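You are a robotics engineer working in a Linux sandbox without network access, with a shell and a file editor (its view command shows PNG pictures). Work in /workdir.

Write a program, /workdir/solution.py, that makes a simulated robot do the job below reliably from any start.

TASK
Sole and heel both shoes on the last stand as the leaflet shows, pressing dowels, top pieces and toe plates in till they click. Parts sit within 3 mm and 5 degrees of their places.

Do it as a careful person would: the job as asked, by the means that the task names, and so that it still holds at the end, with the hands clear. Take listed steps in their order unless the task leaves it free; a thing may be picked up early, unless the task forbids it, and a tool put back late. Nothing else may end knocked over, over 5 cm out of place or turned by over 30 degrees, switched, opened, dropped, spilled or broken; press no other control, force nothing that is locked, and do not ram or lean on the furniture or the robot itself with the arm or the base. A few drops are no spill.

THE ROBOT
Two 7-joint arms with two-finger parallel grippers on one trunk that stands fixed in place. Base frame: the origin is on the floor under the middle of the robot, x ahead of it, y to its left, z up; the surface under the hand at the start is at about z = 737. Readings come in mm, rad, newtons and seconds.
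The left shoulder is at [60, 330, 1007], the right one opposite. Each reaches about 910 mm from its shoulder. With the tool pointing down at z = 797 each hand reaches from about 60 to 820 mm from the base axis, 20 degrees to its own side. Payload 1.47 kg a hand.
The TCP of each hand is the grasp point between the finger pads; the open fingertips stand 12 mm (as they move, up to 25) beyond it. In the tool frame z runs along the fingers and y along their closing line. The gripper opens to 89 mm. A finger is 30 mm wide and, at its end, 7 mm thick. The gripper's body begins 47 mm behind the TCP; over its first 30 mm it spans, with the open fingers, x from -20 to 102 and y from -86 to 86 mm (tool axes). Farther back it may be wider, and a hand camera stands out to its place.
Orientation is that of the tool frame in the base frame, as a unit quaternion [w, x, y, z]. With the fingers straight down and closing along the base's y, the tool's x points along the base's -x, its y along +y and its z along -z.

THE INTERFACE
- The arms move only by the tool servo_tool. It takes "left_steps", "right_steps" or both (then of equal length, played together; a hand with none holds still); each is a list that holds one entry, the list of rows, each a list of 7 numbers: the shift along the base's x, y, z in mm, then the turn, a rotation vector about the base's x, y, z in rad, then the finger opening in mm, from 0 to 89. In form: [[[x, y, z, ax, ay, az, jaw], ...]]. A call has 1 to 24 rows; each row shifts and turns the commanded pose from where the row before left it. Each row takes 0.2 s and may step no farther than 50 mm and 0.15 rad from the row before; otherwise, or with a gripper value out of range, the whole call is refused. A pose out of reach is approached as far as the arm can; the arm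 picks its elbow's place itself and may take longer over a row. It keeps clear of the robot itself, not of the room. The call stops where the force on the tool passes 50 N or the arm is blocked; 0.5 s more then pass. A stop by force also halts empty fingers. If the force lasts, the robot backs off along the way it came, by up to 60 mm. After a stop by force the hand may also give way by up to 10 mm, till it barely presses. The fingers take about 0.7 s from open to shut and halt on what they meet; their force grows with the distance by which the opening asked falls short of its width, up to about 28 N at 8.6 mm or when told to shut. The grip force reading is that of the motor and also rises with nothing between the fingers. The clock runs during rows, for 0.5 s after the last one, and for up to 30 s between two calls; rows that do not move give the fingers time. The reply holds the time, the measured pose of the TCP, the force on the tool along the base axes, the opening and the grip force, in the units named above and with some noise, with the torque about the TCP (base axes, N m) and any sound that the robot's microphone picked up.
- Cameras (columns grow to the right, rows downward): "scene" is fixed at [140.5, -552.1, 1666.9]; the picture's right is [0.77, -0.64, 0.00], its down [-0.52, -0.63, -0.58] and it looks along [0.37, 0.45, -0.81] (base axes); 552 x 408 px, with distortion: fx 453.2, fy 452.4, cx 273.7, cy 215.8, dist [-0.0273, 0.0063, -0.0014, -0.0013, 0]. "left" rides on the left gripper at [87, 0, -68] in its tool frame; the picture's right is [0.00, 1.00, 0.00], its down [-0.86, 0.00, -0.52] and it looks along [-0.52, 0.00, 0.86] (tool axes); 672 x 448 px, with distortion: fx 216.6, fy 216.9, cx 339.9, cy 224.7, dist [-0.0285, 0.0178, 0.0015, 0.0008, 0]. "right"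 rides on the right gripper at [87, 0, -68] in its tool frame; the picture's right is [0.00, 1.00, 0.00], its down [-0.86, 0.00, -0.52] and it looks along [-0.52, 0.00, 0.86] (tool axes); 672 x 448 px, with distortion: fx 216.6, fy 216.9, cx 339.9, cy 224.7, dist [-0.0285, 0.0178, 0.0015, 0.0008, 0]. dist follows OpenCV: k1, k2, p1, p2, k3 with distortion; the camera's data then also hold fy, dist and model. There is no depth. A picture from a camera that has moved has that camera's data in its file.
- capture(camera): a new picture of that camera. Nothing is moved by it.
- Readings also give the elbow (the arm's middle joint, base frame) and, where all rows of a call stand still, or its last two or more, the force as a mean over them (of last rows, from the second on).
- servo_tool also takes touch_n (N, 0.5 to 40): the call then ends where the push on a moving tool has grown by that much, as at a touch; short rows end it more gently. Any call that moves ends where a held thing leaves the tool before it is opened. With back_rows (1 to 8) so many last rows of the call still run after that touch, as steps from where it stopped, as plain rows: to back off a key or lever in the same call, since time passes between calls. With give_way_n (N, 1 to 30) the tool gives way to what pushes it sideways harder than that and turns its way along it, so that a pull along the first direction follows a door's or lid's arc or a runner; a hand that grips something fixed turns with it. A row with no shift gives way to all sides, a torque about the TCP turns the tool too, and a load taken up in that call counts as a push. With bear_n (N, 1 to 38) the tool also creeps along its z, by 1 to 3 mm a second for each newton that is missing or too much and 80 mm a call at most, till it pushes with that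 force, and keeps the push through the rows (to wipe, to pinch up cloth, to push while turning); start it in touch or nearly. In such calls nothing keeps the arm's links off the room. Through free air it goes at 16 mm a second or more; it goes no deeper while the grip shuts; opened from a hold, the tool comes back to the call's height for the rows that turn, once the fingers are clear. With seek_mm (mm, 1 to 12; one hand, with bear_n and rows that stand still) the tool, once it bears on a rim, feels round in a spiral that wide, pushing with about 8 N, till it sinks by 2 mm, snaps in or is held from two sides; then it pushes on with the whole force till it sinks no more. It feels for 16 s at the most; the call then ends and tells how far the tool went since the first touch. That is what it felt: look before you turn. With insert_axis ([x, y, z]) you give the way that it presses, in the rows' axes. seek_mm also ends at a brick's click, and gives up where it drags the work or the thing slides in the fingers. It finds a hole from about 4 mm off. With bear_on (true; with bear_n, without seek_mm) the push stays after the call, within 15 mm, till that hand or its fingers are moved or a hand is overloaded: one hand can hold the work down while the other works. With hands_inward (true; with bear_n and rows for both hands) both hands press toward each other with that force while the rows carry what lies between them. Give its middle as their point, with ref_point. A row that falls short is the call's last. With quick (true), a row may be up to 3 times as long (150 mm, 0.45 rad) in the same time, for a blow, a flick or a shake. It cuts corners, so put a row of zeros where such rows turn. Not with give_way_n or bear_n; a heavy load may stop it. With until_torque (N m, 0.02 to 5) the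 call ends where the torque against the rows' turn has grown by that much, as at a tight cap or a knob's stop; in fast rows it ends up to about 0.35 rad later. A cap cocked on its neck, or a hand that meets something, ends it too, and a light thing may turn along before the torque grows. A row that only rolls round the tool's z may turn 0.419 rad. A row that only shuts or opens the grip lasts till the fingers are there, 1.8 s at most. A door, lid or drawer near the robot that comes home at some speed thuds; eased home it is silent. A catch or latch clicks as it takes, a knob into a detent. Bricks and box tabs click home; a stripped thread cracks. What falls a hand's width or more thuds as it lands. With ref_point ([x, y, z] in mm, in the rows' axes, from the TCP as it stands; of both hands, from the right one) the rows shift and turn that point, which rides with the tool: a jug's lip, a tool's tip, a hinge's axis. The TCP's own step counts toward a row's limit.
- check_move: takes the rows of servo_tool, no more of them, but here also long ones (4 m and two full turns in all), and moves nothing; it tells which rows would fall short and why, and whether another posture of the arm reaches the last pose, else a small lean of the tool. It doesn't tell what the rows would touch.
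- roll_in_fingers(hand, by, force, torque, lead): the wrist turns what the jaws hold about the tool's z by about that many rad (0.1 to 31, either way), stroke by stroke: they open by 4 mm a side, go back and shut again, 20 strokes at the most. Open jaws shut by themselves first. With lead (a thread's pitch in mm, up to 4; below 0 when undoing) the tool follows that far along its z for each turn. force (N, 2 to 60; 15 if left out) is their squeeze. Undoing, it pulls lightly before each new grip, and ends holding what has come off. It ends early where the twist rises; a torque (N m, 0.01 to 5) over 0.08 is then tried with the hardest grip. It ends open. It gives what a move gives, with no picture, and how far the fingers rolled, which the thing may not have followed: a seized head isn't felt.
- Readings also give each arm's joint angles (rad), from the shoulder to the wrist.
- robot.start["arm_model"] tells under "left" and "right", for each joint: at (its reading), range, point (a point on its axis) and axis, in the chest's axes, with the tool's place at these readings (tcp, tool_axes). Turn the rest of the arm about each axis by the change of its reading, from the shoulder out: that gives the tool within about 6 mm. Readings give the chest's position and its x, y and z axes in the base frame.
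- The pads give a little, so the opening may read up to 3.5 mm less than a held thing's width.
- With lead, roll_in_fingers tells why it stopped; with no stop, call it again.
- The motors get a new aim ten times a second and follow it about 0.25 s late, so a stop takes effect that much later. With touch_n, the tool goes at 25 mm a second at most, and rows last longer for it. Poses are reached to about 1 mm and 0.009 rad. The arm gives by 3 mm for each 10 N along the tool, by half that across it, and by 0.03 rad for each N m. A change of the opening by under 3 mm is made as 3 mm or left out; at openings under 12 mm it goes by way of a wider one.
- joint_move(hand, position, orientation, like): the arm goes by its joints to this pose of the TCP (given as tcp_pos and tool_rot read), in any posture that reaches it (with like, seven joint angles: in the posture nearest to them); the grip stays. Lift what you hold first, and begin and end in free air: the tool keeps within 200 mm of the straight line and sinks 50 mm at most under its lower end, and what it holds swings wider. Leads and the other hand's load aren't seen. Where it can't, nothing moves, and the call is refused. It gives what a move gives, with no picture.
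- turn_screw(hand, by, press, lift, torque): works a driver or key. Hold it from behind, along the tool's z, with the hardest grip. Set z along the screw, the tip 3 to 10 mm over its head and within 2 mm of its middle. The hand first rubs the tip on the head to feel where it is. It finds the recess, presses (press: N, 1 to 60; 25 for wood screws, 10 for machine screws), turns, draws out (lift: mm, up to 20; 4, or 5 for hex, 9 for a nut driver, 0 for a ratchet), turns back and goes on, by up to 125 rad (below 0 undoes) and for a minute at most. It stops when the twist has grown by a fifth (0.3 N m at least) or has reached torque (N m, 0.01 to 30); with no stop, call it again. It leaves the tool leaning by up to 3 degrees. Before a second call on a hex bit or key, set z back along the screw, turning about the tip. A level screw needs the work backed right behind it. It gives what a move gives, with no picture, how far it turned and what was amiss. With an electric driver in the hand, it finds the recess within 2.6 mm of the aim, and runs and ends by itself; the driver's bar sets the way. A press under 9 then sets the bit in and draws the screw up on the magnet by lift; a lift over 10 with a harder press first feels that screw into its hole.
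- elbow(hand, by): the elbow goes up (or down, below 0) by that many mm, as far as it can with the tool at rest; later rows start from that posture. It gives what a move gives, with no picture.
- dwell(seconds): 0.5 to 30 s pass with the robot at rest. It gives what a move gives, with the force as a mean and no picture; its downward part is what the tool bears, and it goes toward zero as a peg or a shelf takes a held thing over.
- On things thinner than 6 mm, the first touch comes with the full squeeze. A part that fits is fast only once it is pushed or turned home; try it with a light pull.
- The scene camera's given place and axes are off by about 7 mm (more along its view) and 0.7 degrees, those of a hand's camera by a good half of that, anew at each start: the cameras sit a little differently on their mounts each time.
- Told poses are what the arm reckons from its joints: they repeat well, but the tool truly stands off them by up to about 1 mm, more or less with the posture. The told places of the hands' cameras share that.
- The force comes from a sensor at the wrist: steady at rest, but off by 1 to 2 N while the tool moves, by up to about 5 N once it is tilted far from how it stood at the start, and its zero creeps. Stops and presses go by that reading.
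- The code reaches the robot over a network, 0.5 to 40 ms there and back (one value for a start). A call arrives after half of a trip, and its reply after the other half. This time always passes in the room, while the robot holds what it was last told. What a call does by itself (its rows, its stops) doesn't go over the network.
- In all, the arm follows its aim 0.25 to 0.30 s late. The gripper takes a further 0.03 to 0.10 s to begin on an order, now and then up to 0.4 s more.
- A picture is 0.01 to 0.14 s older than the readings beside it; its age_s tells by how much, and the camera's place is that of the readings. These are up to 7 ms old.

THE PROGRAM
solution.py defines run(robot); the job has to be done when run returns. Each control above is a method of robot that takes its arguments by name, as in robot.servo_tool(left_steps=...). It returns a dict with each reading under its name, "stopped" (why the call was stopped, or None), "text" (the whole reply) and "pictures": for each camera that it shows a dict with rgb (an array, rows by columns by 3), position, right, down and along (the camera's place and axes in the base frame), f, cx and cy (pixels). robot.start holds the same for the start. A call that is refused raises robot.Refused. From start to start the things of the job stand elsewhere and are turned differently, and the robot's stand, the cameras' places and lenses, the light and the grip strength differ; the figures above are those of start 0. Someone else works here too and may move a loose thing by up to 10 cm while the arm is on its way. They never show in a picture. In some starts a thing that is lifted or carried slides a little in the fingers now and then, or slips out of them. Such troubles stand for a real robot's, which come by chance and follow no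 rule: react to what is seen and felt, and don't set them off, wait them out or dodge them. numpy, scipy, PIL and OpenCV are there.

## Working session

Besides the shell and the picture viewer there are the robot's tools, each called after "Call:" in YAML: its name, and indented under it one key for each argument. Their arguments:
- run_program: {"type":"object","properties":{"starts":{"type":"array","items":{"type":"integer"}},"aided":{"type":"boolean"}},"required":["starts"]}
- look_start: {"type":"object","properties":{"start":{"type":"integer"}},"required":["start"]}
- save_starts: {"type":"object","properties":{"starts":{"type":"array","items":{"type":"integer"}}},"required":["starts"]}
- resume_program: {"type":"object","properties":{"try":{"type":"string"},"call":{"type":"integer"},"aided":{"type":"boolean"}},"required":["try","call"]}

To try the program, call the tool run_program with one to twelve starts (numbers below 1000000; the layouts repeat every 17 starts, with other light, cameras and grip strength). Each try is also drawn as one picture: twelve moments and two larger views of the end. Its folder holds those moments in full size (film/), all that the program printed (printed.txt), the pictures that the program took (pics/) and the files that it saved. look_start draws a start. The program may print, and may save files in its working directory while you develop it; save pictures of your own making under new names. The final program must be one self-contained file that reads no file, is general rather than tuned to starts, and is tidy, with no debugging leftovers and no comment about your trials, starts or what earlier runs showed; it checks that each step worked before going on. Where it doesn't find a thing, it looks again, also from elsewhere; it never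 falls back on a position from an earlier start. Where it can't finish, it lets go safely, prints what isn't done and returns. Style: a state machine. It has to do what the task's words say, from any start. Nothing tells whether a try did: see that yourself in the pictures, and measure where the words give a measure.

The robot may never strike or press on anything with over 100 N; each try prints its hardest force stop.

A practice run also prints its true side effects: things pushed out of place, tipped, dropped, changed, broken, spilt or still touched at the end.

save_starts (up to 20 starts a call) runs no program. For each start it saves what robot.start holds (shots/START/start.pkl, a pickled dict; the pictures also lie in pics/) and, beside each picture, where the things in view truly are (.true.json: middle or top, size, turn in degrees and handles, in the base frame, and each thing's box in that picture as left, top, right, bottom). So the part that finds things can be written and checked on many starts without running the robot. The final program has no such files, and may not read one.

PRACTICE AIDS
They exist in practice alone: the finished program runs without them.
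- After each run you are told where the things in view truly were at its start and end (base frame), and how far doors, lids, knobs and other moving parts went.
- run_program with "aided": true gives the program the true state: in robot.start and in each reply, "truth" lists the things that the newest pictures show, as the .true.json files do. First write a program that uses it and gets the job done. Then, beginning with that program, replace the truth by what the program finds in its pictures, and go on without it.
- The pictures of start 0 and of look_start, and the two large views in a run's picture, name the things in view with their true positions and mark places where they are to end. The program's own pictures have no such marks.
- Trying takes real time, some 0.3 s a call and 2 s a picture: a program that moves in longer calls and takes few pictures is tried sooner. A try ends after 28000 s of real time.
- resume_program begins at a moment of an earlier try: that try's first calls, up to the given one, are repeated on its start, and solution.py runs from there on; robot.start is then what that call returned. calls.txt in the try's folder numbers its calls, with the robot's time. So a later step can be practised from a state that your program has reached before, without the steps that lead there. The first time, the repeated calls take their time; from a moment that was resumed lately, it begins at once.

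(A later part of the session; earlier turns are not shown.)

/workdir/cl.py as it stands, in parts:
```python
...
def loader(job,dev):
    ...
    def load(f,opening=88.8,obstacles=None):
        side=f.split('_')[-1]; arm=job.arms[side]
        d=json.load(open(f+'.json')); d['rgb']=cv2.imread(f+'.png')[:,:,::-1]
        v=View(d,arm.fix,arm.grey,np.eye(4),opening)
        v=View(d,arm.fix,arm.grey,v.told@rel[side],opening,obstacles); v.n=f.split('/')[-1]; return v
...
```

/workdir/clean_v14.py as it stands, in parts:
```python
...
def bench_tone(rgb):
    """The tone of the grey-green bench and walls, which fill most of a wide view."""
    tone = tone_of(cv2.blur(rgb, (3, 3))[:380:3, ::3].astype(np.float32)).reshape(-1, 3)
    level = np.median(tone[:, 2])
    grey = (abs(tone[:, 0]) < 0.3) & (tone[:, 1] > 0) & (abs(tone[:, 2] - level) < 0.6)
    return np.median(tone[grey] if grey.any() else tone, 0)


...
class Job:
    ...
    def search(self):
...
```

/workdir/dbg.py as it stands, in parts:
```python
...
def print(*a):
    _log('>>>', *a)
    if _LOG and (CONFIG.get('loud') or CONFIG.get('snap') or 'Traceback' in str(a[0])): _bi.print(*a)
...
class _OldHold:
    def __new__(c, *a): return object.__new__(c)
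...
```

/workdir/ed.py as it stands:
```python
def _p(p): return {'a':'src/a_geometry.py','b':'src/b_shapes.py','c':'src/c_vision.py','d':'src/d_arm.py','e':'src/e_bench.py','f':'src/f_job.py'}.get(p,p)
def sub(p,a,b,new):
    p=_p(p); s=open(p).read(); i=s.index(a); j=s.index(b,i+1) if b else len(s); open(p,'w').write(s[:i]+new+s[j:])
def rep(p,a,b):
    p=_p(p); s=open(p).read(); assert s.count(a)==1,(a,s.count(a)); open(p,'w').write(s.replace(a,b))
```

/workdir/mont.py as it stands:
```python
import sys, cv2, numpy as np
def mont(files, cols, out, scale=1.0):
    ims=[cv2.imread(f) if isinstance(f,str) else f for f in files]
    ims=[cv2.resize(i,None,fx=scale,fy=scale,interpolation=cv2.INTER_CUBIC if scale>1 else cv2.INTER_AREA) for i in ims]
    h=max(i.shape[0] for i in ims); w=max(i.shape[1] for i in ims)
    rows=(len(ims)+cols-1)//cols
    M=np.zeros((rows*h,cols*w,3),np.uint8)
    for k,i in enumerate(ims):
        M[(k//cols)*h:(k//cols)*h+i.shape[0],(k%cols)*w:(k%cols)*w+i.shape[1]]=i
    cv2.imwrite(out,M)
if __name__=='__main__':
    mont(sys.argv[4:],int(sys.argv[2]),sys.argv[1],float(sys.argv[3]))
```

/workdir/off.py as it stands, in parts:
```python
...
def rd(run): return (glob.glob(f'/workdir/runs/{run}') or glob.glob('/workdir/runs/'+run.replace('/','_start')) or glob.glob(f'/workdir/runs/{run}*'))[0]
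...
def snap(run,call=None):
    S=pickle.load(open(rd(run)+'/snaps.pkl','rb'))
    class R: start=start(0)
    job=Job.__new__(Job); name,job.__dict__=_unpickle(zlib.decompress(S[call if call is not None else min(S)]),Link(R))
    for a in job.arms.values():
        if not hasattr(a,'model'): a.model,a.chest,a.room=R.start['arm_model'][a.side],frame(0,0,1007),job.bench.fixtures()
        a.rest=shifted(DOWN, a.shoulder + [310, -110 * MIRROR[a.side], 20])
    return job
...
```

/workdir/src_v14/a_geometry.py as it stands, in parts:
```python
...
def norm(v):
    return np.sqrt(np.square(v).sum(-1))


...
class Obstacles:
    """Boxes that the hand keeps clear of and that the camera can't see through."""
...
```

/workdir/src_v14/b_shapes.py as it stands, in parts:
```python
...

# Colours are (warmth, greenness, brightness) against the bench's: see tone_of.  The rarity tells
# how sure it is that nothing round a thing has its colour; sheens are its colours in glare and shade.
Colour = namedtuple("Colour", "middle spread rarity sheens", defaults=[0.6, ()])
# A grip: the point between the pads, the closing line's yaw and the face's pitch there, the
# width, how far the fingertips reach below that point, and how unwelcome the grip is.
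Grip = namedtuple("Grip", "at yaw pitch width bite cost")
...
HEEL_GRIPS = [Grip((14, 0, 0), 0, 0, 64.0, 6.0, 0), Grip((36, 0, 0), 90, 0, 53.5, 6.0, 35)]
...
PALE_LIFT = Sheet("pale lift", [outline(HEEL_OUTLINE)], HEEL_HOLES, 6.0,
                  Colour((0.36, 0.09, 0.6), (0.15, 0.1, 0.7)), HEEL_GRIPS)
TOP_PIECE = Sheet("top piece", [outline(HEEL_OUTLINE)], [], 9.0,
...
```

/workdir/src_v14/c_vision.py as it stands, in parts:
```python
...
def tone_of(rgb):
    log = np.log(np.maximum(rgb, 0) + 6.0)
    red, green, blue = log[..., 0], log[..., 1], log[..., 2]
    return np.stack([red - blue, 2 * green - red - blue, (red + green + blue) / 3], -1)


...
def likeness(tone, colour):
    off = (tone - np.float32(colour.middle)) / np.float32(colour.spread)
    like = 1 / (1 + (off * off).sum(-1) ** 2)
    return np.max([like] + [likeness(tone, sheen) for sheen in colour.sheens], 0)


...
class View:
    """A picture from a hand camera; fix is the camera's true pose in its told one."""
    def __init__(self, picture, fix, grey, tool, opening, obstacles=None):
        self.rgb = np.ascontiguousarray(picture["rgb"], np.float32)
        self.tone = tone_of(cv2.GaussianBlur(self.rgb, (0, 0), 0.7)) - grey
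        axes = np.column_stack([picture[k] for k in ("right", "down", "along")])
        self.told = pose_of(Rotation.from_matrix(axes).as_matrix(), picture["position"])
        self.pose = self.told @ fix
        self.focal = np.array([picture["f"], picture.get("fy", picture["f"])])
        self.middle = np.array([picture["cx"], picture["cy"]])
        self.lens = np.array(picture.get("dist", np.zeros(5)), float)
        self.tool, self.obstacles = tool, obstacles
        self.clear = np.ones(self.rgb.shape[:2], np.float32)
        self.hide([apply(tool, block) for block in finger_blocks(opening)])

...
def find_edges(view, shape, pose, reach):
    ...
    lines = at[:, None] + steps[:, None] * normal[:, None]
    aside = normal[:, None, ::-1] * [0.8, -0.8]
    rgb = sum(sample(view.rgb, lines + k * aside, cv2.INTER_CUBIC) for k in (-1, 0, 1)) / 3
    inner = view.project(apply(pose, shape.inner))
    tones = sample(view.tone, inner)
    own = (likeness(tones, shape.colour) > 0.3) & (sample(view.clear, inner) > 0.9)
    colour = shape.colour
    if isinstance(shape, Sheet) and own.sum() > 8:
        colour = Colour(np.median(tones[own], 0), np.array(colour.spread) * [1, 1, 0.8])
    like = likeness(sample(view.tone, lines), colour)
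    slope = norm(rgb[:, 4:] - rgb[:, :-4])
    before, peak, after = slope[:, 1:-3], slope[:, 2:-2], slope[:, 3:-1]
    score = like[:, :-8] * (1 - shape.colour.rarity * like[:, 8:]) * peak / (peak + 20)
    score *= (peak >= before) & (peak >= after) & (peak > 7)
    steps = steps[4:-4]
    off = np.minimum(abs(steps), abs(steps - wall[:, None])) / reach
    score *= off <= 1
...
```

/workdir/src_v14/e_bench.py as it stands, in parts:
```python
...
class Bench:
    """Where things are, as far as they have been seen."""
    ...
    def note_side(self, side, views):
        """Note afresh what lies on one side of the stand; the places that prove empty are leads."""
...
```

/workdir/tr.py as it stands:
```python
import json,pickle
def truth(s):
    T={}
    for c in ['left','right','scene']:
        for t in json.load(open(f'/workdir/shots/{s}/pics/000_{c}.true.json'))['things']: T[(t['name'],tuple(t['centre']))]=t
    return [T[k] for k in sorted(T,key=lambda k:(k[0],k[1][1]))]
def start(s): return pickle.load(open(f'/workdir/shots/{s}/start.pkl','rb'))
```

```bash
cd /workdir && cat src/e_bench.py
```

```text
# ---------------------------------------------------------------- the bench, and planning on it

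LEANS = (0, 8, -8, 16, -16, 24, -24, 32, -32, 40, -40, 48, -48, 56, -56)
LOOKOUTS = ((-45, 55, -55), (-45, -55, -55), (0, 55, -70), (0, -55, -70), (-60, 0, -90), (0, 0, -70))

# How the tool sits on a grip: at the part's underside or not, turned about its z, leaning about
# the closing line, and rolled so that one finger reaches deeper than the other.
Manner = namedtuple("Manner", "under turn lean roll", defaults=[0])
# An arm's grip on a part, with the tool's pose in the part's axes.
Take = namedtuple("Take", "arm grip manner tool")
# A way to move a part: a take, the opening with which to come and go, and the part's pose where
# it is picked and where it is put.
Hold = namedtuple("Hold", "cost part arm grip manner tool opening pick put")
# Where a part of some shape may lie, and from how far to look there.
Lead = namedtuple("Lead", "shape point distance")


class Part:
    def __init__(self, shape, pose):
        self.shape, self.pose = shape, pose

    @property
    def centre(self):
        return self.shape.centre(self.pose)


def shoe_on(stand, side):
    return stand @ frame(y=-MIRROR[side] * SHOE_SPACING / 2)


class Bench:
    """Where things are, as far as they have been seen."""

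    def __init__(self, stand):
        self.stand, self.leaflet, self.mats = stand, None, {}
        self.loose, self.fitted, self.leads = [], [], []

    @property
    def level(self):
        return self.stand[2, 3] - SHOE_HEIGHT

    def beside(self, side):
        """The middle of the bench's top on one side of the stand."""
        return self.stand @ frame(120, -MIRROR[side] * 290, -SHOE_HEIGHT)

    def boxes(self):
        foot = self.stand @ frame(z=-SHOE_HEIGHT)
        boxes = [box(foot, *corners) for corners in ROOM_BLOCKS]
        for side in MIRROR:
            shoe = shoe_on(self.stand, side)
            boxes += sole_boxes(shoe, MIRROR[side], 32)
            boxes += [box(shoe, (x0, -y, -10), (x1, y, -depth)) for x0, x1, y, depth in SHOE_BLOCKS]
        for side, mat in self.mats.items():
            boxes += [box(mat, (x0, MIRROR[side] * y0, -20), (x1, MIRROR[side] * y1, z))
                      for x0, x1, y0, y1, z in MAT_BLOCKS]
        if self.leaflet is not None:
            boxes.append(box(self.leaflet, LEAFLET.low - 12 * UP, LEAFLET.high))
        return boxes + [b for part in self.fitted for b in part.shape.boxes(part.pose)]

    def fixtures(self):
        return Obstacles(self.boxes())

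    def obstacles(self, but=None):
        return Obstacles(self.boxes() + [b for part in self.loose if part is not but
                                         for b in part.shape.boxes(part.pose)])

    def landmarks(self):
        """All the things whose outlines are known."""
        return (self.loose + self.fitted + [Part(SHOES[side], shoe_on(self.stand, side)) for side in MIRROR]
                + [Part(MAT, mat @ frame(z=MAT.thick)) for mat in self.mats.values()]
                + [Part(FOOT, self.stand @ frame(z=FOOT.thick - SHOE_HEIGHT))])

    def neighbours(self, part):
        """The loose sheets that lie close by a part, the nearest first."""
        gaps = {other: Obstacles(other.shape.boxes(other.pose)).distance(apply(part.pose, part.shape.cloud)).min()
                for other in self.loose if other is not part and isinstance(other.shape, Sheet)}
        return sorted((other for other in gaps if gaps[other] < 35), key=gaps.get)

    def free_spots(self, part, blocked):
        """The nearest poses on the open bench in which a part may be laid, out of another one's way."""

        def free(pose):
            points = apply(pose, shape.cloud)
            return (norm(points - blocked.centre).min() > blocked.shape.radius + 40
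                    and apply(inverse(self.stand), points)[:, 0].min() > -50
                    and obstacles.distance(points + 30 * UP).min() > 29.5)

        shape, obstacles = part.shape, self.obstacles()
        spots = apply(self.stand, grid(range(0, 400, 30), range(-540, 541, 30), (-SHOE_HEIGHT,)))
        poses = (shape.lying(frame(*spot), yaw_of(part.pose) + yaw, 0)
                 for spot in sorted(spots, key=lambda spot: norm(spot - part.centre)) for yaw in (0, -90, 90))
        return list(itertools.islice(filter(free, poses), 40))

    def by_colour(self, shape, views, near, radius):
        """Sightings of the things of a shape that stand out by their colour round a point."""
        if isinstance(shape, Solid):
            fixtures = self.fixtures()
            for spot in solid_spots(shape, views):
                for guess in solid_guesses(shape, views, spot) if norm((spot - near)[:2]) < radius else []:
                    seen = fit_resting(shape, views, guess, 3)
                    if (fixtures.distance(apply(seen.pose, shape.core)).min() > -3
                            and apply(seen.pose, shape.cloud)[:, 2].min() > self.level - 5):
                        yield seen._replace(quality=seen.quality + 0.4 * (cover(shape, views, seen.pose) - 0.5))
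            return
        plane = frame(*near[:2], near[2] + shape.thick / 2)
        for view in views:
            for guess in sheet_guesses(shape, view, plane, radius, np.arange(0, 360, 10), 3):
                guess = fit(shape, [view], guess, [15, 15, 12, 4, 4, 15], shape.radius / 8 + 2)
                if guess.quality > 0.35:
                    yield fit_resting(shape, views, fit(shape, views, guess.pose, [15] * 6, 5).pose, 3)

    def by_traces(self, shape, views, near, radius):
        """Sightings of a strayed part, which may lie anyhow and on anything; doubtful ones become leads."""
        obstacles = self.obstacles()
        traces = [Traces(shape, view, self.landmarks(), obstacles) for view in views]
        traced = [fit_resting(shape, views, guess, 3) for guess in traced_guesses(shape, traces, near, radius)]
        for seen in sorted([*self.by_colour(shape, views, near, radius), *traced], key=lambda s: s.quality):
            contours = [shape.contour(view, seen.pose) for view in views]
            support = [trace.support(apply(seen.pose, points), normal)
                       for trace, (points, normal, _) in zip(traces, contours)]
            quality = 0.35 * seen.quality + 0.65 * np.array(support) + 0.03 * ((tilt_of(seen.pose) + 1) % 90 < 2)
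            gap, point = obstacles.distance(apply(seen.pose, shape.cloud)).min(), shape.centre(seen.pose)
            rests = gap < 22 and obstacles.distance(apply(seen.pose, shape.core)).min() > -8
            expected = norm(point - near) < 8 or norm(point - near) < 22 and point[2] > self.stand[2, 3]
            plain = seen.seen > 0.55 and seen.quality > (0.8 if expected else 0.92) and shape not in SOLES.values()
            if rests and (plain or quality.mean() > (0.6 if expected else 0.72)):
                yield seen._replace(quality=quality.mean())
            elif quality.max() > (0.6 if rests else 0.68):
                self.leads.insert(0, Lead(shape, point, 160))

    def locate(self, shape, views, near, radius, strayed):
        """The things of a shape that a pair of views shows round a point, the surest first."""
        if strayed and shape is not TOE_PLATE:
            sightings = self.by_traces(shape, views, near, radius)
        else:
            sightings = (s for s in self.by_colour(shape, views, near, radius) if s.quality > 0.78 and s.seen > 0.4)
        found = []
        for sighting in sorted(sightings, key=lambda s: -s.quality):
            part = Part(shape, sighting.pose)
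            part.q = sighting.quality, sighting.seen  # DEBUG
            if all(norm(part.centre - other.centre) > 20 for other in found):
                found.append(part)
        return found

    def note_parts(self, shapes, views, near, radius, strayed=False):
        """Add the parts that the views show, and leads to small ones that they only hint at."""

        def distinct(part, other):
            small = isinstance(part.shape, Solid) and isinstance(other.shape, Solid)
            unlike = part.shape is not other.shape or other in self.fitted and abs(tilt_of(part.pose) - 90) < 45
            return norm(part.centre - other.centre) > (4 if strayed and unlike else
                                                       20 if small else 5 if other in self.fitted else 14)

        for view in views if strayed and self.leaflet is not None else []:
            view.hide([apply(self.leaflet, LEAFLET.cloud)])
        for shape in sorted(shapes, key=lambda s: -s.radius):
            for view in views:
                view.obstacles = self.obstacles() if strayed or isinstance(shape, Solid) else self.fixtures()
            for part in self.locate(shape, views, near, radius, strayed):
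                if all(distinct(part, other) for other in self.loose + self.fitted):
                    self.loose.append(part)
            if shape is TOE_PLATE:
                self.leads += [Lead(shape, point, 180) for view in views
                               for point in patches(shape, view) if norm(point - near) < radius]

    def note_mat(self, side, views):
        """Find a mat by its outline; tells whether it has turned up in a new place."""
        for view in views:
            view.obstacles = None
        top = self.mats.get(side, self.beside(side)) @ frame(z=MAT.thick)
        guesses = [top] + sheet_guesses(MAT, views[-1], top, 170, np.arange(-30, 31, 3), 2)
        seen = surest(fit(MAT, views, guess, [15, 15, 0.3, 0.1, 0.1, 4], 15) for guess in guesses)
        still = fit(MAT, views, top, [1, 1, 0.3, 0.1, 0.1, 0.25], 1).quality if side in self.mats else 0
        if seen.seen < 0.25 or seen.quality < max(0.52, still + 0.2):
            return False
        self.mats[side] = frame(*seen.pose[:2, 3], self.level, yaw_of(seen.pose))
        return MAT.apart(seen.pose, top) > 10

    def note_leaflet(self, views):
        seen = fit(LEAFLET, views, leaflet_guess(views, self.level), [20, 20, 2, 2, 2, 6], 20)
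        if seen.quality > 0.7 and seen.seen > 0.25:
            self.leaflet = seen.pose

    def note_side(self, side, views):
        """Note afresh what lies on one side of the stand; the places that prove empty are leads."""
        point = self.beside(side)[:3, 3] + RAIL_HEIGHT * UP
        places = [part for part in self.loose if side in self.mats and norm(part.centre - self.mats[side][:3, 3]) < 280]
        self.loose = [part for part in self.loose if part not in places]
        self.note_leaflet(views)
        self.note_parts({shape for shape, _ in mat_places(side)} - {DOWEL}, views, point, 330)
        self.note_mat(side, views)
        self.note_parts([DOWEL, TOE_PLATE], views, point, 330)
        places += [Part(shape, self.mats[side] @ pose) for shape, pose in mat_places(side) if side in self.mats]
        self.leads += [Lead(place.shape, place.centre, 200) for place in places
                       if all(norm(part.centre - place.centre) > 9 for part in self.loose)]


def clearance(arm, tool, opening, obstacles, load=None):
    """The least gap between the obstacles and the hand with its load (points in the tool's axes)."""
    middles, radii = arm.balls(tool, opening)
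    gap = (obstacles.distance(middles) - radii).min()
    return gap if load is None else min(gap, obstacles.distance(apply(tool, load)).min())


def room_to_grip(arm, tool, grip, opening, obstacles):
    return min(clearance(arm, shifted(tool, 2.5 * UP), jaw, obstacles) for jaw in (opening, grip.width))


def route(arm, goal, obstacles, load):
    """The lowest way to the goal that clears the obstacles, and whether it is a tight one."""

    def gaps(poses):
        """The positions along a path, and the room that the hand has at each."""
        path = [blend(a, b, share) for a, b in zip(poses, poses[1:])
                for share in np.linspace(0, 1, int(norm(b[:3, 3] - a[:3, 3]) / 15) + 2)[1:]]
        room = [min(clearance(arm, pose, opening, obstacles, load), arm.leeway(pose)) for pose in path]
        return np.array(path)[:, :3, 3], np.array(room)

    def margin(poses, wanted=14):
        """How much room is to spare along a path; less is wanted near its ends."""
        positions, room = gaps(poses)
        near_ends = np.min(end_room.clip(max=6) - 2 + 0.08 * norm(positions[:, None] - ends), 1)
        return np.min(room - near_ends.clip(max=wanted))

    def way_out(pose):
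        """The pose, or the nearest one beside or behind it, from which the hand can rise."""
        ways = [-pose[:3, 2]] + [apply(frame(yaw=yaw), (1, 0, 0.05)) for yaw in range(0, 360, 45)]
        choices = []
        for shift in [0] + [far * way for far in (25, 55, 90, 140) for way in ways]:
            beside = arm.within_reach(shifted(pose, shift)) if choices else pose
            choices.append((margin([pose, beside, raised(beside, pose[2, 3] + 200)], 5), beside))
            if choices[-1][0] >= 0:
                break
        return max(choices, key=lambda choice: choice[0])[1]

    def raised(pose, z):
        return arm.within_reach(shifted(pose, max(z - pose[2, 3], 0) * UP))

    start, opening = arm.tool, arm.jaw if load is None else arm.opening
    first, last = start, goal
    ends, end_room = (values[[0, -1]] for values in gaps([start, start, goal]))
    best = arm.sweep(start, goal)
    spare = margin([start] + best)
    if spare < 0:
        first, last = way_out(start), way_out(goal)
        for z in max(start[2, 3], goal[2, 3]) + np.arange(0, 230, 25):
            over = raised(first, z)
            path = [first, over] + arm.sweep(over, raised(last, z)) + [last, goal]
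            room = margin([start] + path)
            if room > min(spare + 1.5, 0):
                best, spare = path, room
            if spare >= 0 or z > arm.shoulder[2] + 60:
                break
    return best, first is not start or last is not goal or gaps([start] + best)[1].min() < 4


def way_to_lift(arm, part, bench):
    """The poses by which to lift a gripped part: straight up, unless something hangs over it."""

    def room(poses):
        drawn, lifted = poses
        path = [blend(drawn, lifted, share) for share in (0.15, 0.3, 0.45, 0.6, 0.8, 1)]
        caught = above and Obstacles(above).distance(np.concatenate([apply(pose, load) for pose in path])).min() < 0
        hand = [clearance(arm, pose, arm.opening, obstacles) for pose in poses]
        return min(2, hand[1], hand[0] + 4 if drawn is not tool else 2) - 4 * bool(caught)

    tool, obstacles = arm.tool, bench.obstacles(part)
    load = apply(inverse(tool) @ part.pose, part.shape.cloud)
    above = [b for other in bench.loose if other.centre[2] > part.centre[2] + 4 for b in other.shape.boxes(other.pose)]
    way = unit(np.cross(UP, tool[:3, 1]))
    starts = [tool] + [shifted(tool, far * way + UP) for far in (12, -12, 24, -24, 36, -36, 50, -50)]
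    lifts, least = [(0, 30), (15, 18), (30, 6)], (0, 15 if part.shape is TOE_PLATE else 8)
    return max(([drawn, arm.within_reach(shifted(drawn @ frame(z=-back), up * UP))]
                for drawn in starts for back, up in lifts + [least] * (drawn is tool)), key=room)


def open_side(point, obstacles):
    """The direction, as near the vertical as may be, from which what is round a point is in sight."""
    points = point + grid((-25, 0, 25), (-25, 0, 25), (14,))
    directions = [apply(frame(yaw=yaw, pitch=lean), UP) for lean in (0, 20, 35, 50) for yaw in range(0, 360, 45)]
    return min(directions, key=lambda direction: np.sum(obstacles.free_share(point + 180 * direction, points) < 1))


def viewpoint(arm, point, eye, obstacles):
    """The easiest pose of the tool in which its camera looks at a point from about eye."""
    choices = []
    for yaw, off, lift in itertools.product(range(0, 360, 30), (10, 25, 40), (0, 50, 100)):
        tool = frame(yaw=yaw) @ DOWN
        sight = apply(tool @ frame(pitch=-off), UP)
        tool = turned(tool, swing(sight, point - eye - lift * UP), np.zeros(3))
        wanted = shifted(tool, eye + lift * UP - apply(tool, CAMERA))
        tool = arm.within_reach(wanted)
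        cost = (arm.strain(tool) + 0.5 * (2 * abs(off - 25) + lift + norm(tool[:3, 3] - wanted[:3, 3]))
                + 0.3 * (180 - tilt_of(tool)) + 0.05 * abs(arm.twist(tool) - arm.twist(arm.tool)))
        choices.append((cost, tool))
    for cost, tool in sorted(choices, key=lambda c: c[0]):
        if cost < np.inf and clearance(arm, tool, WIDE_OPEN, obstacles) > 20:
            return tool
    return None


def lookout(hold, obstacles):
    """A free pose of the tool beside a hold, from which the part is in sight, if there is one."""
    arm, points = hold.arm, apply(hold.pick, hold.part.shape.inner)
    for room, shift in itertools.product((10, 4), LOOKOUTS):
        tool = arm.within_reach(hold.pick @ hold.tool @ frame(*shift))
        if (arm.strain(tool) < np.inf and clearance(arm, tool, hold.opening, obstacles) > room
                and np.mean(obstacles.free_share(apply(tool, CAMERA), points) > 0.9) > 0.7):
            return tool
    return None


def standoff(hold, pose, obstacles):
    """The tool's pose from which to come to a hold: behind it, and a little aside where that gives room."""
    tools = (hold.arm.within_reach(pose @ hold.tool @ frame(x, y, -hold.grip.bite - 14))
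             for x, y in np.r_[[(0, 0)], 4 * COMPASS[::2], 8 * COMPASS])
    return max(tools, key=lambda tool: min(clearance(hold.arm, tool, hold.opening, obstacles), 0))


@functools.lru_cache(maxsize=None)
def tool_on(shape, grip, manner):
    """The tool's pose in a part's axes for a grip."""
    rotation = frame(pitch=manner.lean) @ DOWN
    pad = apply(rotation, grid(np.arange(-15, 15.1), (0,), tip_reach(grip.width) - np.arange(0, 38, 0.5)))
    depth = pad[:, 2].min() + grip.bite - pad[:, 2]
    middle = pad[(depth > 0) & (depth < shape.thick), 0].mean()
    face = frame(*grip.at, pitch=grip.pitch) @ (shape.overturn if manner.under else frame())
    sunk = abs(np.sin(np.radians(manner.roll))) * grip.width / 2
    return (face @ frame(z=-sunk, yaw=grip.yaw - 90 + manner.turn, roll=manner.roll)
            @ shifted(rotation, [-middle, 0, -grip.bite - pad[:, 2].min()]))


def takes_by(grips, arms, part, rolls=(0,)):
    """All the ways in which the tools can sit on these grips of a part."""
    under = all(tilt_of(part.pose @ twin) > 110 for twin in part.shape.twins)
    manners = [Manner(under, *angles) for angles in itertools.product((0, 180), LEANS, rolls)]
    return [Take(arm, grip, manner, tool_on(part.shape, grip, manner))
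            for arm, grip, manner in itertools.product(arms, grips, manners)]


def makeshift_takes(arms, part, obstacles):
    """Takes of a part that lies in a tight place: good enough to move it, but not to fit it."""
    points = apply(part.pose, part.shape.cloud)

    def pinch(yaw, lean, roll, aside, bite):
        """The tool's pose, and the line between the two points of contact in its axes."""
        attitude = frame(yaw=yaw, roll=roll) @ frame(pitch=lean) @ DOWN
        local = points @ attitude[:3, :3]
        a, b = (np.average(local, 0, np.exp(5 * (y - y.max()))) for y in (-local[:, 1], local[:, 1]))
        depth = max(a[2], b[2]) + bite - tip_reach(min(b[1] - a[1], WIDE_OPEN))
        return attitude @ frame((a[0] + b[0]) / 2 + aside, (a[1] + b[1]) / 2, depth), b - a

    def trouble(x, arm):
        tool, line = pinch(*x)
        posture, skew = arm.posture(tool), angle_between(line, np.array([0, 1, 0]))
        gap = min(clearance(arm, shifted(tool, 2.5 * UP), min(line[1] + more, WIDE_OPEN), obstacles)
                  for more in (0, 13))
        excess = (3 - gap, 3 * (posture.stretch - FULL_STRETCH + 0.5), 22 - posture.bend, line[1] - 72,
                  abs(posture.twist) - 150, 15 - posture.berth, 0.5 * (skew - 25), abs(x[3]) + abs(line[0]) / 2 - 13.5)
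        return 10 * np.maximum(excess, 0).sum() + 0.5 * skew + abs(x - [0, 0, 0, 0, 4]) @ [0, 0.3, 0.5, 0.7, 3]

    bounds = np.array([(-270, 270), (-60, 60), (-15, 15), (-13, 13), (2.5, 8)])
    tries = grid(range(-180, 180, 10), range(-45, 46, 15), (0,), (-12, 0, 12), (3,)).reshape(12, -1, 5)
    for arm in arms:
        key = functools.partial(trouble, arm=arm)
        for x in sorted((min(sector, key=key) for sector in tries), key=key)[:6]:
            simplex = np.r_[[x], x - np.diag(np.where(x > bounds.mean(1), 1, -1) * [5, 7, 3, 4, 1])]
            best = minimize(trouble, x, (arm,), "Nelder-Mead", bounds=bounds,
                            options={"maxfev": 350, "initial_simplex": simplex})
            tool, line = pinch(*best.x)
            if best.fun < 100:
                grip = Grip(None, round(best.x[0] % 360 / 45), 0, line[1], 6.0, best.fun)
                yield Take(arm, grip, Manner(False, 0, 0), inverse(part.pose) @ tool)


def ways_to_hold(takes, part, obstacles, puts):
    """The ways to bring a part, by one of the takes, to one of the poses puts."""

    def easiest(poses, opening):
        choices = [(np.inf, None)]
        for pose in (pose @ twin for pose in poses for twin in (shape.twins if grip.width else [frame()])):
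            tilt = 180 - tilt_of(pose @ tool)
            strain = arm.strain(pose @ tool) if tilt < 66 else np.inf
            if strain == np.inf:
                continue
            gap = room_to_grip(arm, pose @ tool, grip, opening, obstacles)
            if gap > -1.5:
                room = clearance(arm, pose @ tool @ frame(z=-14), opening, obstacles)
                slant = angle_between(apply(pose @ tool, CAMERA) - shape.centre(pose), UP)
                choices.append((strain + 0.3 * tilt + max(0, 10 - 10 * gap, 25 - 120 * gap) + 4 * max(0, 8 - room)
                                + 0.6 * max(0, slant - 55), pose))
        return min(choices, key=lambda choice: choice[0])

    shape = part.shape
    for arm, grip, manner, tool in takes:
        for spare, risk in ((8 if shape in SOLES.values() else 13, 0), (6, 30)):
            opening = grip.width + spare
            pick_cost, pick = easiest([part.pose], opening)
            if pick is not None:
                break
        put_cost, put = easiest([] if pick is None else puts, opening)
        if put is not None:
            cost = (grip.cost + risk + 0.6 * abs(manner.lean) + 3 * abs(manner.roll) + pick_cost + put_cost
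                    + 0.1 * abs(part.centre[1] - put[1, 3])
                    + 0.08 * (abs(part.centre[1] - arm.shoulder[1]) + abs(put[1, 3] - arm.shoulder[1])))
            yield Hold(cost, part, arm, grip, manner, tool, opening, pick, put)


def cost_to_fit(arms, part, obstacles, entry):
    holds = ways_to_hold(takes_by(part.shape.grips, arms, part), part, obstacles, [entry])
    return min((hold.cost for hold in holds), default=np.inf)


def stopovers(arms, part, obstacles, entry, spots):
    """The poses in which to set a part down on one of the spots, so that it is then easier to fit."""
    shape = part.shape
    rest, *others = {TOE_PLATE: (49, 62, 75), DOWEL: (90,)}.get(
        shape, (0, 70, -70) if tilt_of(part.pose) > 90 else (0,))
    choices = []
    for spot in spots:
        costs = [cost_to_fit(arms, Part(shape, shape.lying(spot, yaw, rest)), obstacles, entry)
                 for yaw in range(-15, 330, 30)]
        choices += zip(np.maximum(costs, np.roll(costs, -1)), itertools.repeat(spot), range(0, 360, 30))
    limit = min(min(cost for cost, _, _ in choices) + 45, cost_to_fit(arms, part, obstacles, entry) - 20)
    return [shifted(shape.lying(spot, yaw, pitch), 8 * (shape is TOE_PLATE) * UP)
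            for cost, spot, yaw in choices if cost < limit for pitch in (rest, *others)]


def pushes(arms, part, way):
    """The takes by which shut fingers stand behind a part, to push it along a level way."""

    def foremost(points, way):
        return np.average(points, 0, np.exp(points @ way - np.max(points @ way)))

    points = apply(part.pose, part.shape.cloud)
    off_line = abs((points - part.centre) @ np.cross(UP, way))
    rear = foremost(points[off_line < off_line.min() + 16], -way)
    floor = points[norm((points - rear)[:, :2]) < 25, 2].min() - 1.5
    leans = [(0, 0), *itertools.product((20, 40, 60), range(0, 360, 45))]
    for (lean, toward), spin in itertools.product(leans, range(0, 360, 45)):
        attitude = frame(yaw=np.degrees(np.arctan2(way[1], way[0])) + toward, pitch=lean) @ DOWN @ frame(yaw=spin)
        finger = apply(attitude, grid((-15, 15), (-7, 7), tip_reach(0) - np.arange(0, 40, 2)))
        lowest = finger[:, 2].min()
        front = foremost(finger[finger[:, 2] < lowest + min(np.ptp(points[:, 2]), 12) + 2], way)
        tool = shifted(attitude, np.r_[(rear - 2.5 * way - front)[:2], floor - lowest])
        grip = Grip(None, tuple(way.round(1)), lean, 0.0, 8.0, 10 * bool(spin % 90))
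        yield from (Take(arm, grip, Manner(False, 0, 0), inverse(part.pose) @ tool) for arm in arms)


def ways_to_slide(arms, part, bench, entry):
    """The ways to push a part out of a tight place, to where it is easy to take."""

    def gap(pose):
        return obstacles.distance(apply(pose, shape.cloud) + 3 * UP).min()

    def free(pose):
        return gap(pose) > min(gap(part.pose), 0) - 1.5 and apply(inverse(bench.stand), shape.centre(pose))[0] > -50

    def easy(pose):
        return cost_to_fit(arms, Part(shape, pose), obstacles, entry if shape in SOLES.values() else pose) < 130

    shape, obstacles = part.shape, bench.obstacles(part)
    needless = 300 * easy(part.pose)
    for yaw in np.arange(0, 360, 45) + yaw_of(part.pose if isinstance(shape, Sheet) else bench.stand):
        way = frame(yaw=yaw)[:3, 0]
        path = list(itertools.takewhile(free, (shifted(part.pose, far * way) for far in range(10, 141, 10))))
        for goal in itertools.islice(filter(easy, path[3::2]), 1):
            for hold in ways_to_hold(pushes(arms, part, way), part, obstacles, [goal]):
                tools = (shifted(blend(part.pose, goal, share) @ hold.tool, 2.5 * UP) for share in (0.25, 0.5, 0.75))
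                if all(clearance(hold.arm, tool, 0, obstacles) > -0.5 for tool in tools):
                    yield hold._replace(cost=hold.cost + needless + 0.4 * shape.apart(part.pose, goal))
```

```bash
cd /workdir && cat off.py | head -60; sed -n '1,12p' src/d_arm.py | cut -c1-140; grep -n "def look" -A10 src/d_arm.py; cat > t97.py <<'E'
import glob,re,numpy as np,cv2
import importlib.util
sp=importlib.util.spec_from_file_location('s','clean_v14.py'); S=importlib.util.module_from_spec(sp); sp.loader.exec_module(S)
R={}
for f in glob.glob('runs/*_start*/pics/000_*t.png')+glob.glob('shots/*/pics/000_*t.png'):
    m=re.search(r'(?:start|shots/)(\d+)/pics/000_(\w+)',f)
    if not m or (m[1],m[2]) in R: continue
    rgb=cv2.imread(f)[...,::-1].copy()
    R[m[1],m[2]]=S.bench_tone(rgb)
A=np.array(list(R.values())); print(len(A))
for i,n in enumerate(('warm','green','bright')):
    v=A[:,i] if i<2 else np.exp(A[:,2])
    print(n,np.percentile(v,[0,1,5,25,50,75,95,99,100]).round(2))
for k in sorted(R,key=lambda k:-R[k][2])[:14]: print(k,R[k][:2].round(2),np.exp(R[k][2]).round())
E
python3 t97.py
```

```text
import glob,time,sys,pickle,zlib
OFFLINE=True; CONFIG={}
for f in sorted(glob.glob('/workdir/src/*.py')): exec(compile(open(f).read(),f,'exec'))
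exec(compile(open('/workdir/dbg.py').read(),'dbg.py','exec'))
from tr import *
from mont import mont
SH=_SHAPES; ps=_ps; ST=_S; rawfit=_fit
def rd(run): return (glob.glob(f'/workdir/runs/{run}') or glob.glob('/workdir/runs/'+run.replace('/','_start')) or glob.glob(f'/workdir/runs/{run}*'))[0]
def view(run,n,usual=None):
    d=pickle.load(open(f'{rd(run)}/view_{int(n):03d}.pkl','rb')); p=d['picture']; p['rgb']=cv2.imdecode(p['png'],1)[:,:,::-1]
    o=None; p['rgb']=p['rgb']*d.get('gain',1.0)
    if usual:
        a,b,c=d['grey']; g=max(usual/np.exp(c),1); p['rgb']=p['rgb']*g; d['grey']=tone_of(g*(np.exp([c-b/6+a/2,c+b/3,c-b/6-a/2])-6)).astype(np.float32)
    if d['obstacles']: o=Obstacles.__new__(Obstacles); o.__dict__=d['obstacles']
    v=View(p,d['fix'],d['grey'],d['tool'],d['opening'],o); v.n=int(n); v.truth=d.get('truth'); return v
def snap(run,call=None):
    S=pickle.load(open(rd(run)+'/snaps.pkl','rb'))
    class R: start=start(0)
    job=Job.__new__(Job); name,job.__dict__=_unpickle(zlib.decompress(S[call if call is not None else min(S)]),Link(R))
    for a in job.arms.values():
        if not hasattr(a,'model'): a.model,a.chest,a.room=R.start['arm_model'][a.side],frame(0,0,1007),job.bench.fixtures()
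        a.rest=shifted(DOWN, a.shoulder + [310, -110 * MIRROR[a.side], 20])
    return job
def draw(im,v,shape,pose,c=(0,255,0),sc=1,o=(0,0)):
    P=apply(pose,shape.contour(v,pose)[0])
    for p,s in zip(v.project(P),v.shows(P)): cv2.circle(im,tuple(((p+.5-o)*sc-.5).round().astype(int)),0 if sc<2 else 1,c if s else (0,0,255),-1)
def image(v,sc=1): return cv2.resize(np.ascontiguousarray(v.rgb[:,:,::-1].astype(np.uint8)),None,fx=sc,fy=sc,interpolation=cv2.INTER_CUBIC if sc>1 else cv2.INTER_AREA)
if __name__=='__main__':
    # off.py cols scale run:n ...   (suffix - for no overlay)
    cols,sc=int(sys.argv[1]),float(sys.argv[2]); ims=[]
    for a in sys.argv[3:]:
        if ':' in a: run,a=a.split(':')
        v=view(run,a.rstrip('-')); im=image(v,sc)
        if not a.endswith('-'):
            for k,ns,pose in pickle.load(open(rd(run)+'/fits.pkl','rb')):
                if v.n in ns: draw(im,v,SH[k],pose,(0,255,0),sc)
        cv2.putText(im,f'{run}:{a}',(5,20),0,0.6,(0,255,255),2); ims.append(im)
    mont(ims,cols,'/workdir/v/a.png')
import builtins; say=builtins.print
# ---------------------------------------------------------------- the arms

DOWN = frame(roll=180)                    # the fingers point down and the camera is ahead of them
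CAMERA = np.array([87.0, 0.0, -68.0])     # in the tool's axes
UPPER_ARM, FOREARM, WRIST_OFFSET, HAND_LENGTH = 297.7, 351.2, 76.0, 247.0
FOREARM_KINK = np.radians(12.75)
ELBOW_RADIUS = 150.0
JOINT_LIMIT = 175.0
LEAST_STRETCH, FULL_STRETCH = 217.0, 644.0
EASY_POSTURE = [0.0, -0.5, 0.0, 2.1, 0.0, 1.4, 0.0]
WIDE_OPEN = 89.0
USUAL_BRIGHTNESS = 90.0                   # of the bench; a dimmer camera's pictures are brought up to it
297:    def look(self, obstacles=None):
298-        return self.view(self.link.call("capture", camera=self.side)["pictures"][self.side], obstacles)
299-
300-
370
warm [-0.2  -0.14 -0.09 -0.02  0.01  0.05  0.11  0.17  0.19]
green [0.04 0.06 0.07 0.09 0.11 0.13 0.15 0.17 0.18]
bright [ 45.64  72.68  79.26  89.29  97.74 107.76 123.99 135.36 157.67]
('143', 'right') [0.13 0.08] 158.0
('111', 'right') [-0.07  0.11] 143.0
('36', 'right') [0.07 0.13] 142.0
('4', 'left') [-0.08  0.09] 136.0
('70', 'right') [-0.06  0.06] 135.0
('34', 'right') [0.07 0.09] 134.0
('67', 'right') [-0.02  0.12] 133.0
('41', 'right') [-0.01  0.13] 130.0
('700030', 'right') [-0.01  0.1 ] 130.0
('52', 'right') [0.11 0.12] 129.0
('116', 'right') [0.   0.09] 129.0
('700038', 'right') [-0.01  0.1 ] 129.0
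('700037', 'right') [-0.02  0.07] 127.0
('28', 'right') [-0.06  0.11] 127.0
```

```bash
cd /workdir && cat > t98.py <<'E'
from off import *
import io,contextlib
from multiprocessing import Pool
ST['quiet']=1
def bright(run,n,level,cast):
    d=pickle.load(open(f'{rd(run)}/view_{int(n):03d}.pkl','rb')); p=d['picture']; rgb=cv2.imdecode(p['png'],1)[:,:,::-1]*d.get('gain',1.0)
    a,b,c=d['grey']; g=(level/np.exp(c) if level else 1)*np.exp(np.array([cast/2,0,-cast/2]))
    p['rgb']=np.minimum(rgb*g,255) if level else rgb
    grey=tone_of(g*(np.exp([c-b/6+a/2,c+b/3,c-b/6-a/2])-6)).astype(np.float32)
    o=None
    if d['obstacles']: o=Obstacles.__new__(Obstacles); o.__dict__=d['obstacles']
    v=View(p,d['fix'],grey,d['tool'],d['opening'],o); v.n=n; v.truth=None; return v
def one(a):
    run,side,level,cast=a
    job=snap(run); B=Bench(job.bench.stand)
    V=[bright(run,n,level,cast) for n in ((7,8) if side=='left' else (13,14))]
    with contextlib.redirect_stdout(io.StringIO()): B.note_side(side,V)
    return f"{run[-3:]} {side[0]} {level} {cast} "+' '.join(f'{p.shape.name[:3]}{p.q[0]*100:.0f}' for p in sorted(B.loose,key=lambda p:p.shape.name))+f' mat{len(B.mats)} leaf{B.leaflet is not None:d}'
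if __name__=='__main__':
    A=[('071_start143','right',0,0)]+[(r,s,l,c) for r in ('071_start136','071_start139','071_start144') for s in ('left','right') for l,c in ((0,0),(155,0),(170,0.1))]
    with Pool(6) as P:
        for r in P.map(one,A): say(r)
E
python3 t98.py > o1.txt 2>&1
python3 - <<'E'
from ed import *
rep('b','''# Colours are (warmth, greenness, brightness) against the bench's: see tone_of.  The rarity tells
# how sure it is that nothing round a thing has its colour; sheens are its colours in glare and shade.''',
'''# Colours are (warmth, greenness, brightness) against the bench's: see tone_of.  A fourth value tells
# that the picture is burnt out there.  The rarity tells how sure it is that nothing round a thing
# has its colour; sheens are its colours in glare and shade.''')
rep('b','''Colour((0.36, 0.09, 0.6), (0.15, 0.1, 0.7)), HEEL_GRIPS)''','''Colour((0.36, 0.09, 0.6), (0.15, 0.1, 0.7), sheens=[BURNT_OUT]), HEEL_GRIPS)''')
rep('b','''defaults=[0.6, ()])
''','''defaults=[0.6, ()])
BURNT_OUT = Colour((0.08, 0.03, 0.6, 1.0), (0.3, 0.2, 0.7, 0.5))
''')
rep('c','''off = (tone - np.float32(colour.middle))''','''off = (tone[..., :len(colour.middle)] - np.float32(colour.middle))''')
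rep('c','''        self.tone = tone_of(cv2.GaussianBlur(self.rgb, (0, 0), 0.7)) - grey
''','''        smooth = cv2.GaussianBlur(self.rgb, (0, 0), 0.7)
        self.tone = np.dstack([tone_of(smooth) - grey, smooth[..., 1] > 235])
''')
rep('c','''colour = Colour(np.median(tones[own], 0), np.array(colour.spread) * [1, 1, 0.8])''','''colour = colour._replace(middle=np.median(tones[own, :3], 0), spread=np.array(colour.spread) * [1, 1, 0.8])''')
E
python3 t98.py > o2.txt 2>&1; paste -d'\n' o1.txt o2.txt | uniq | cut -c1-200
```

```text
143 r 0 0 cor84 dar98 dar97 toe102 top92 mat1 leaf1
143 r 0 0 cor84 dar98 dar97 pal98 toe102 top92 mat1 leaf1
136 l 0 0 cor98 dar98 dar97 dow108 dow107 pal98 sha98 sol96 toe104 top88 mat1 leaf0
136 l 155 0 cor98 dar97 dar97 dow109 dow104 pal98 sha98 sol91 toe104 top88 mat1 leaf0
136 l 170 0.1 cor98 dar98 dar97 dow106 dow84 sha98 toe104 top88 mat1 leaf0
136 l 170 0.1 cor98 dar98 dar97 dow106 dow84 pal98 sha98 toe104 top88 mat1 leaf0
136 r 0 0 cor98 dar98 dar96 dow94 dow93 pal98 sol99 toe89 top85 mat1 leaf1
136 r 155 0 cor97 dar98 dar96 toe90 top86 mat1 leaf1
136 r 155 0 cor97 dar98 dar96 pal98 toe90 top86 mat1 leaf1
136 r 170 0.1 dar98 dar96 toe88 top86 mat1 leaf1
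136 r 170 0.1 dar98 dar96 pal98 toe88 top86 mat1 leaf1
139 l 0 0 cor98 dar98 dar96 dow109 dow107 pal97 sha80 sol99 toe106 top86 mat1 leaf0
139 l 155 0 cor98 dar98 dar96 dow110 dow107 pal97 sha83 toe107 top91 mat1 leaf0
139 l 170 0.1 cor98 dar98 dar96 dow107 dow95 sha83 toe107 top92 mat1 leaf0
139 l 170 0.1 cor98 dar98 dar96 dow107 dow95 pal97 sha83 toe107 top92 mat1 leaf0
139 r 0 0 cor98 dar98 dar98 dow95 dow81 pal98 sha98 sol99 toe95 top85 mat1 leaf1
139 r 155 0 dar98 dar98 top86 mat1 leaf1
139 r 155 0 dar98 dar98 pal98 top86 mat1 leaf1
139 r 170 0.1 dar98 dar98 top86 mat1 leaf0
139 r 170 0.1 dar98 dar98 pal98 top86 mat1 leaf0
144 l 0 0 cor98 dar98 dar98 dow109 dow101 pal98 sha94 sol93 toe80 top93 mat1 leaf0
144 l 155 0 cor98 dar98 dar98 dow108 dow101 sha95 toe85 top94 mat1 leaf0
144 l 155 0 cor98 dar98 dar98 dow108 dow101 pal98 sha95 toe85 top94 mat1 leaf0
144 l 170 0.1 cor98 dar98 dar98 dow98 dow82 sha95 toe85 top94 mat1 leaf0
144 l 170 0.1 cor98 dar98 dar98 dow98 dow82 pal98 sha95 toe85 top94 mat1 leaf0
144 r 0 0 cor98 dar98 dar97 dow85 dow84 pal98 sha98 sol99 toe99 top88 mat1 leaf1
144 r 155 0 cor95 dar98 dar97 toe100 top88 mat1 leaf1
144 r 155 0 cor95 dar98 dar97 pal98 toe100 top88 mat1 leaf1
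144 r 170 0.1 dar98 dar97 toe94 top87 mat1 leaf1
144 r 170 0.1 dar98 dar97 pal98 toe94 top87 mat1 leaf1
```

```bash
cd /workdir && cp src_v14/b_shapes.py src/b_shapes.py && cp src_v14/c_vision.py src/c_vision.py && python3 - <<'E'
from ed import *
rep('c','''    off = (tone - np.float32(colour.middle)) / np.float32(colour.spread)
''','''    """How like a colour the tones are; their fourth value tells whether red, or red and green, are burnt out."""
    off, burnt = tone[..., :3] - np.float32(colour.middle), tone[..., 3]
    lost_red = np.clip(-off[..., 0], 0, 0.35 * np.minimum(burnt, 1))
    lost_green = np.clip(lost_red - off[..., 1], 0, 0.5 * np.maximum(burnt - 1, 0))
    off[..., 0] += lost_red
    off[..., 1] += lost_green - lost_red
    off /= np.float32(colour.spread)
''')
rep('c','''        self.tone = tone_of(cv2.GaussianBlur(self.rgb, (0, 0), 0.7)) - grey
''','''        smooth = cv2.GaussianBlur(self.rgb, (0, 0), 0.7)
        self.tone = np.dstack([tone_of(smooth) - grey, np.float32(smooth[..., :2] > 240).sum(2)])
''')
rep('c','''np.median(tones[own], 0)''','''np.median(tones[own, :3], 0)''')
E
python3 t98.py > o2.txt 2>&1; paste -d'\n' o1.txt o2.txt | uniq | sed 's/dar9. //g; s/ mat1//' | cut -c1-200
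```

```text
143 r 0 0 cor84 toe102 top92 leaf1
143 r 0 0 cor92 dow99 dow96 dow81 pal98 sha97 sol99 toe96 top92 leaf1
136 l 0 0 cor98 dow108 dow107 pal98 sha98 sol96 toe104 top88 leaf0
136 l 155 0 cor98 dow109 dow104 pal98 sha98 sol91 toe104 top88 leaf0
136 l 155 0 cor98 dow109 dow102 pal98 sha98 sol95 toe104 top88 leaf0
136 l 170 0.1 cor98 dow106 dow84 sha98 toe104 top88 leaf0
136 l 170 0.1 cor97 dow103 dow97 pal98 sha98 sol94 toe104 top88 leaf0
136 r 0 0 cor98 dow94 dow93 pal98 sol99 toe89 top85 leaf1
136 r 155 0 cor97 toe90 top86 leaf1
136 r 155 0 cor93 dow92 dow89 pal98 sha97 sol99 toe90 top86 leaf1
136 r 170 0.1 toe88 top86 leaf1
136 r 170 0.1 cor93 dow88 dow86 pal98 sol99 toe88 top86 leaf1
139 l 0 0 cor98 dow109 dow107 pal97 sha80 sol99 toe106 top86 leaf0
139 l 155 0 cor98 dow110 dow107 pal97 sha83 toe107 top91 leaf0
139 l 155 0 cor98 dow109 dow107 pal97 sha83 sol99 toe107 top91 leaf0
139 l 170 0.1 cor98 dow107 dow95 sha83 toe107 top92 leaf0
139 l 170 0.1 cor97 dow107 dow104 pal97 sha83 sol99 toe102 top92 leaf0
139 r 0 0 cor98 dow95 dow81 pal98 sha98 sol99 toe95 top85 leaf1
139 r 155 0 top86 leaf1
139 r 155 0 cor96 dow97 dow92 pal98 sha98 sol99 toe91 top86 leaf1
139 r 170 0.1 top86 leaf0
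139 r 170 0.1 cor92 dow102 dow88 pal98 sha98 sol99 top86 leaf1
144 l 0 0 cor98 dow109 dow101 pal98 sha94 sol93 toe80 top93 leaf0
144 l 155 0 cor98 dow108 dow101 sha95 toe85 top94 leaf0
144 l 155 0 cor98 cor79 dow105 dow101 pal98 sha95 sol93 toe85 top94 leaf0
144 l 170 0.1 cor98 dow98 dow82 sha95 toe85 top94 leaf0
144 l 170 0.1 cor97 dow108 dow98 pal98 sha95 sol92 toe85 top94 leaf0
144 r 0 0 cor98 dow85 dow84 pal98 sha98 sol99 toe99 top88 leaf1
144 r 0 0 cor98 dow82 dow80 pal98 sha98 sol99 toe99 top88 leaf1
144 r 155 0 cor95 toe100 top88 leaf1
144 r 155 0 cor96 dow94 dow87 pal98 sha98 sol97 toe100 top88 leaf1
144 r 170 0.1 toe94 top87 leaf1
144 r 170 0.1 cor97 cor85 dow92 dow89 dow78 pal98 sha98 sol99 toe100 top87 leaf1
```

```bash
cd /workdir && cat > t99.py <<'E'
from t98 import *
def two(a):
    run,side,level,cast=a
    job=snap(run); B=Bench(job.bench.stand)
    V=[bright(run,n,level,cast) for n in ((7,8) if side=='left' else (13,14))]
    with contextlib.redirect_stdout(io.StringIO()): B.note_side(side,V)
    return a,[(p.shape.name,p.centre,p.q[0]) for p in B.loose],len(B.mats),B.leaflet
if __name__=='__main__':
    runs=[d.split('/')[-1] for d in sorted(glob.glob('runs/066_*')+glob.glob('runs/069_*')+glob.glob('runs/071_*'))]
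    A=[(r,s,0,0) for r in runs for s in ('left','right')]+[('071_start144','left',155,0),('071_start144','right',170,0.1)]
    with Pool(6) as P: R=P.map(two,A)
    pickle.dump(R,open(sys.argv[1],'wb'))
E
python3 t99.py new.pkl; cp src/c_vision.py c_new.txt; cp src_v14/c_vision.py src/; python3 t99.py old.pkl; cp c_new.txt src/c_vision.py
cat > t100.py <<'E'
import pickle,numpy as np
O,N=(pickle.load(open(f,'rb')) for f in ('old.pkl','new.pkl'))
for (a,o,m,l),(_,n,m2,l2) in zip(O,N):
    out=[]
    for tag,X,Y in (('-',o,n),('+',n,o)):
        for s,c,q in X:
            if not any(s==t and np.linalg.norm(c-d)<2.5 for t,d,_ in Y): out.append(f'{tag}{s} {c.round()} {q:.2f}')
    if m!=m2 or (l is None)!=(l2 is None) or l is not None and abs(l-l2).max()>3: out.append(f'mat {m} {m2} leaf {None if l is None else l[:3,3].round()} {None if l2 is None else l2[:3,3].round()}')
    if out: print(a,out)
E
python3 t100.py
```

```text
Still running in the background as job /tmp/bash_jobs.1000/050bf34b9410 (pid 23742).
```

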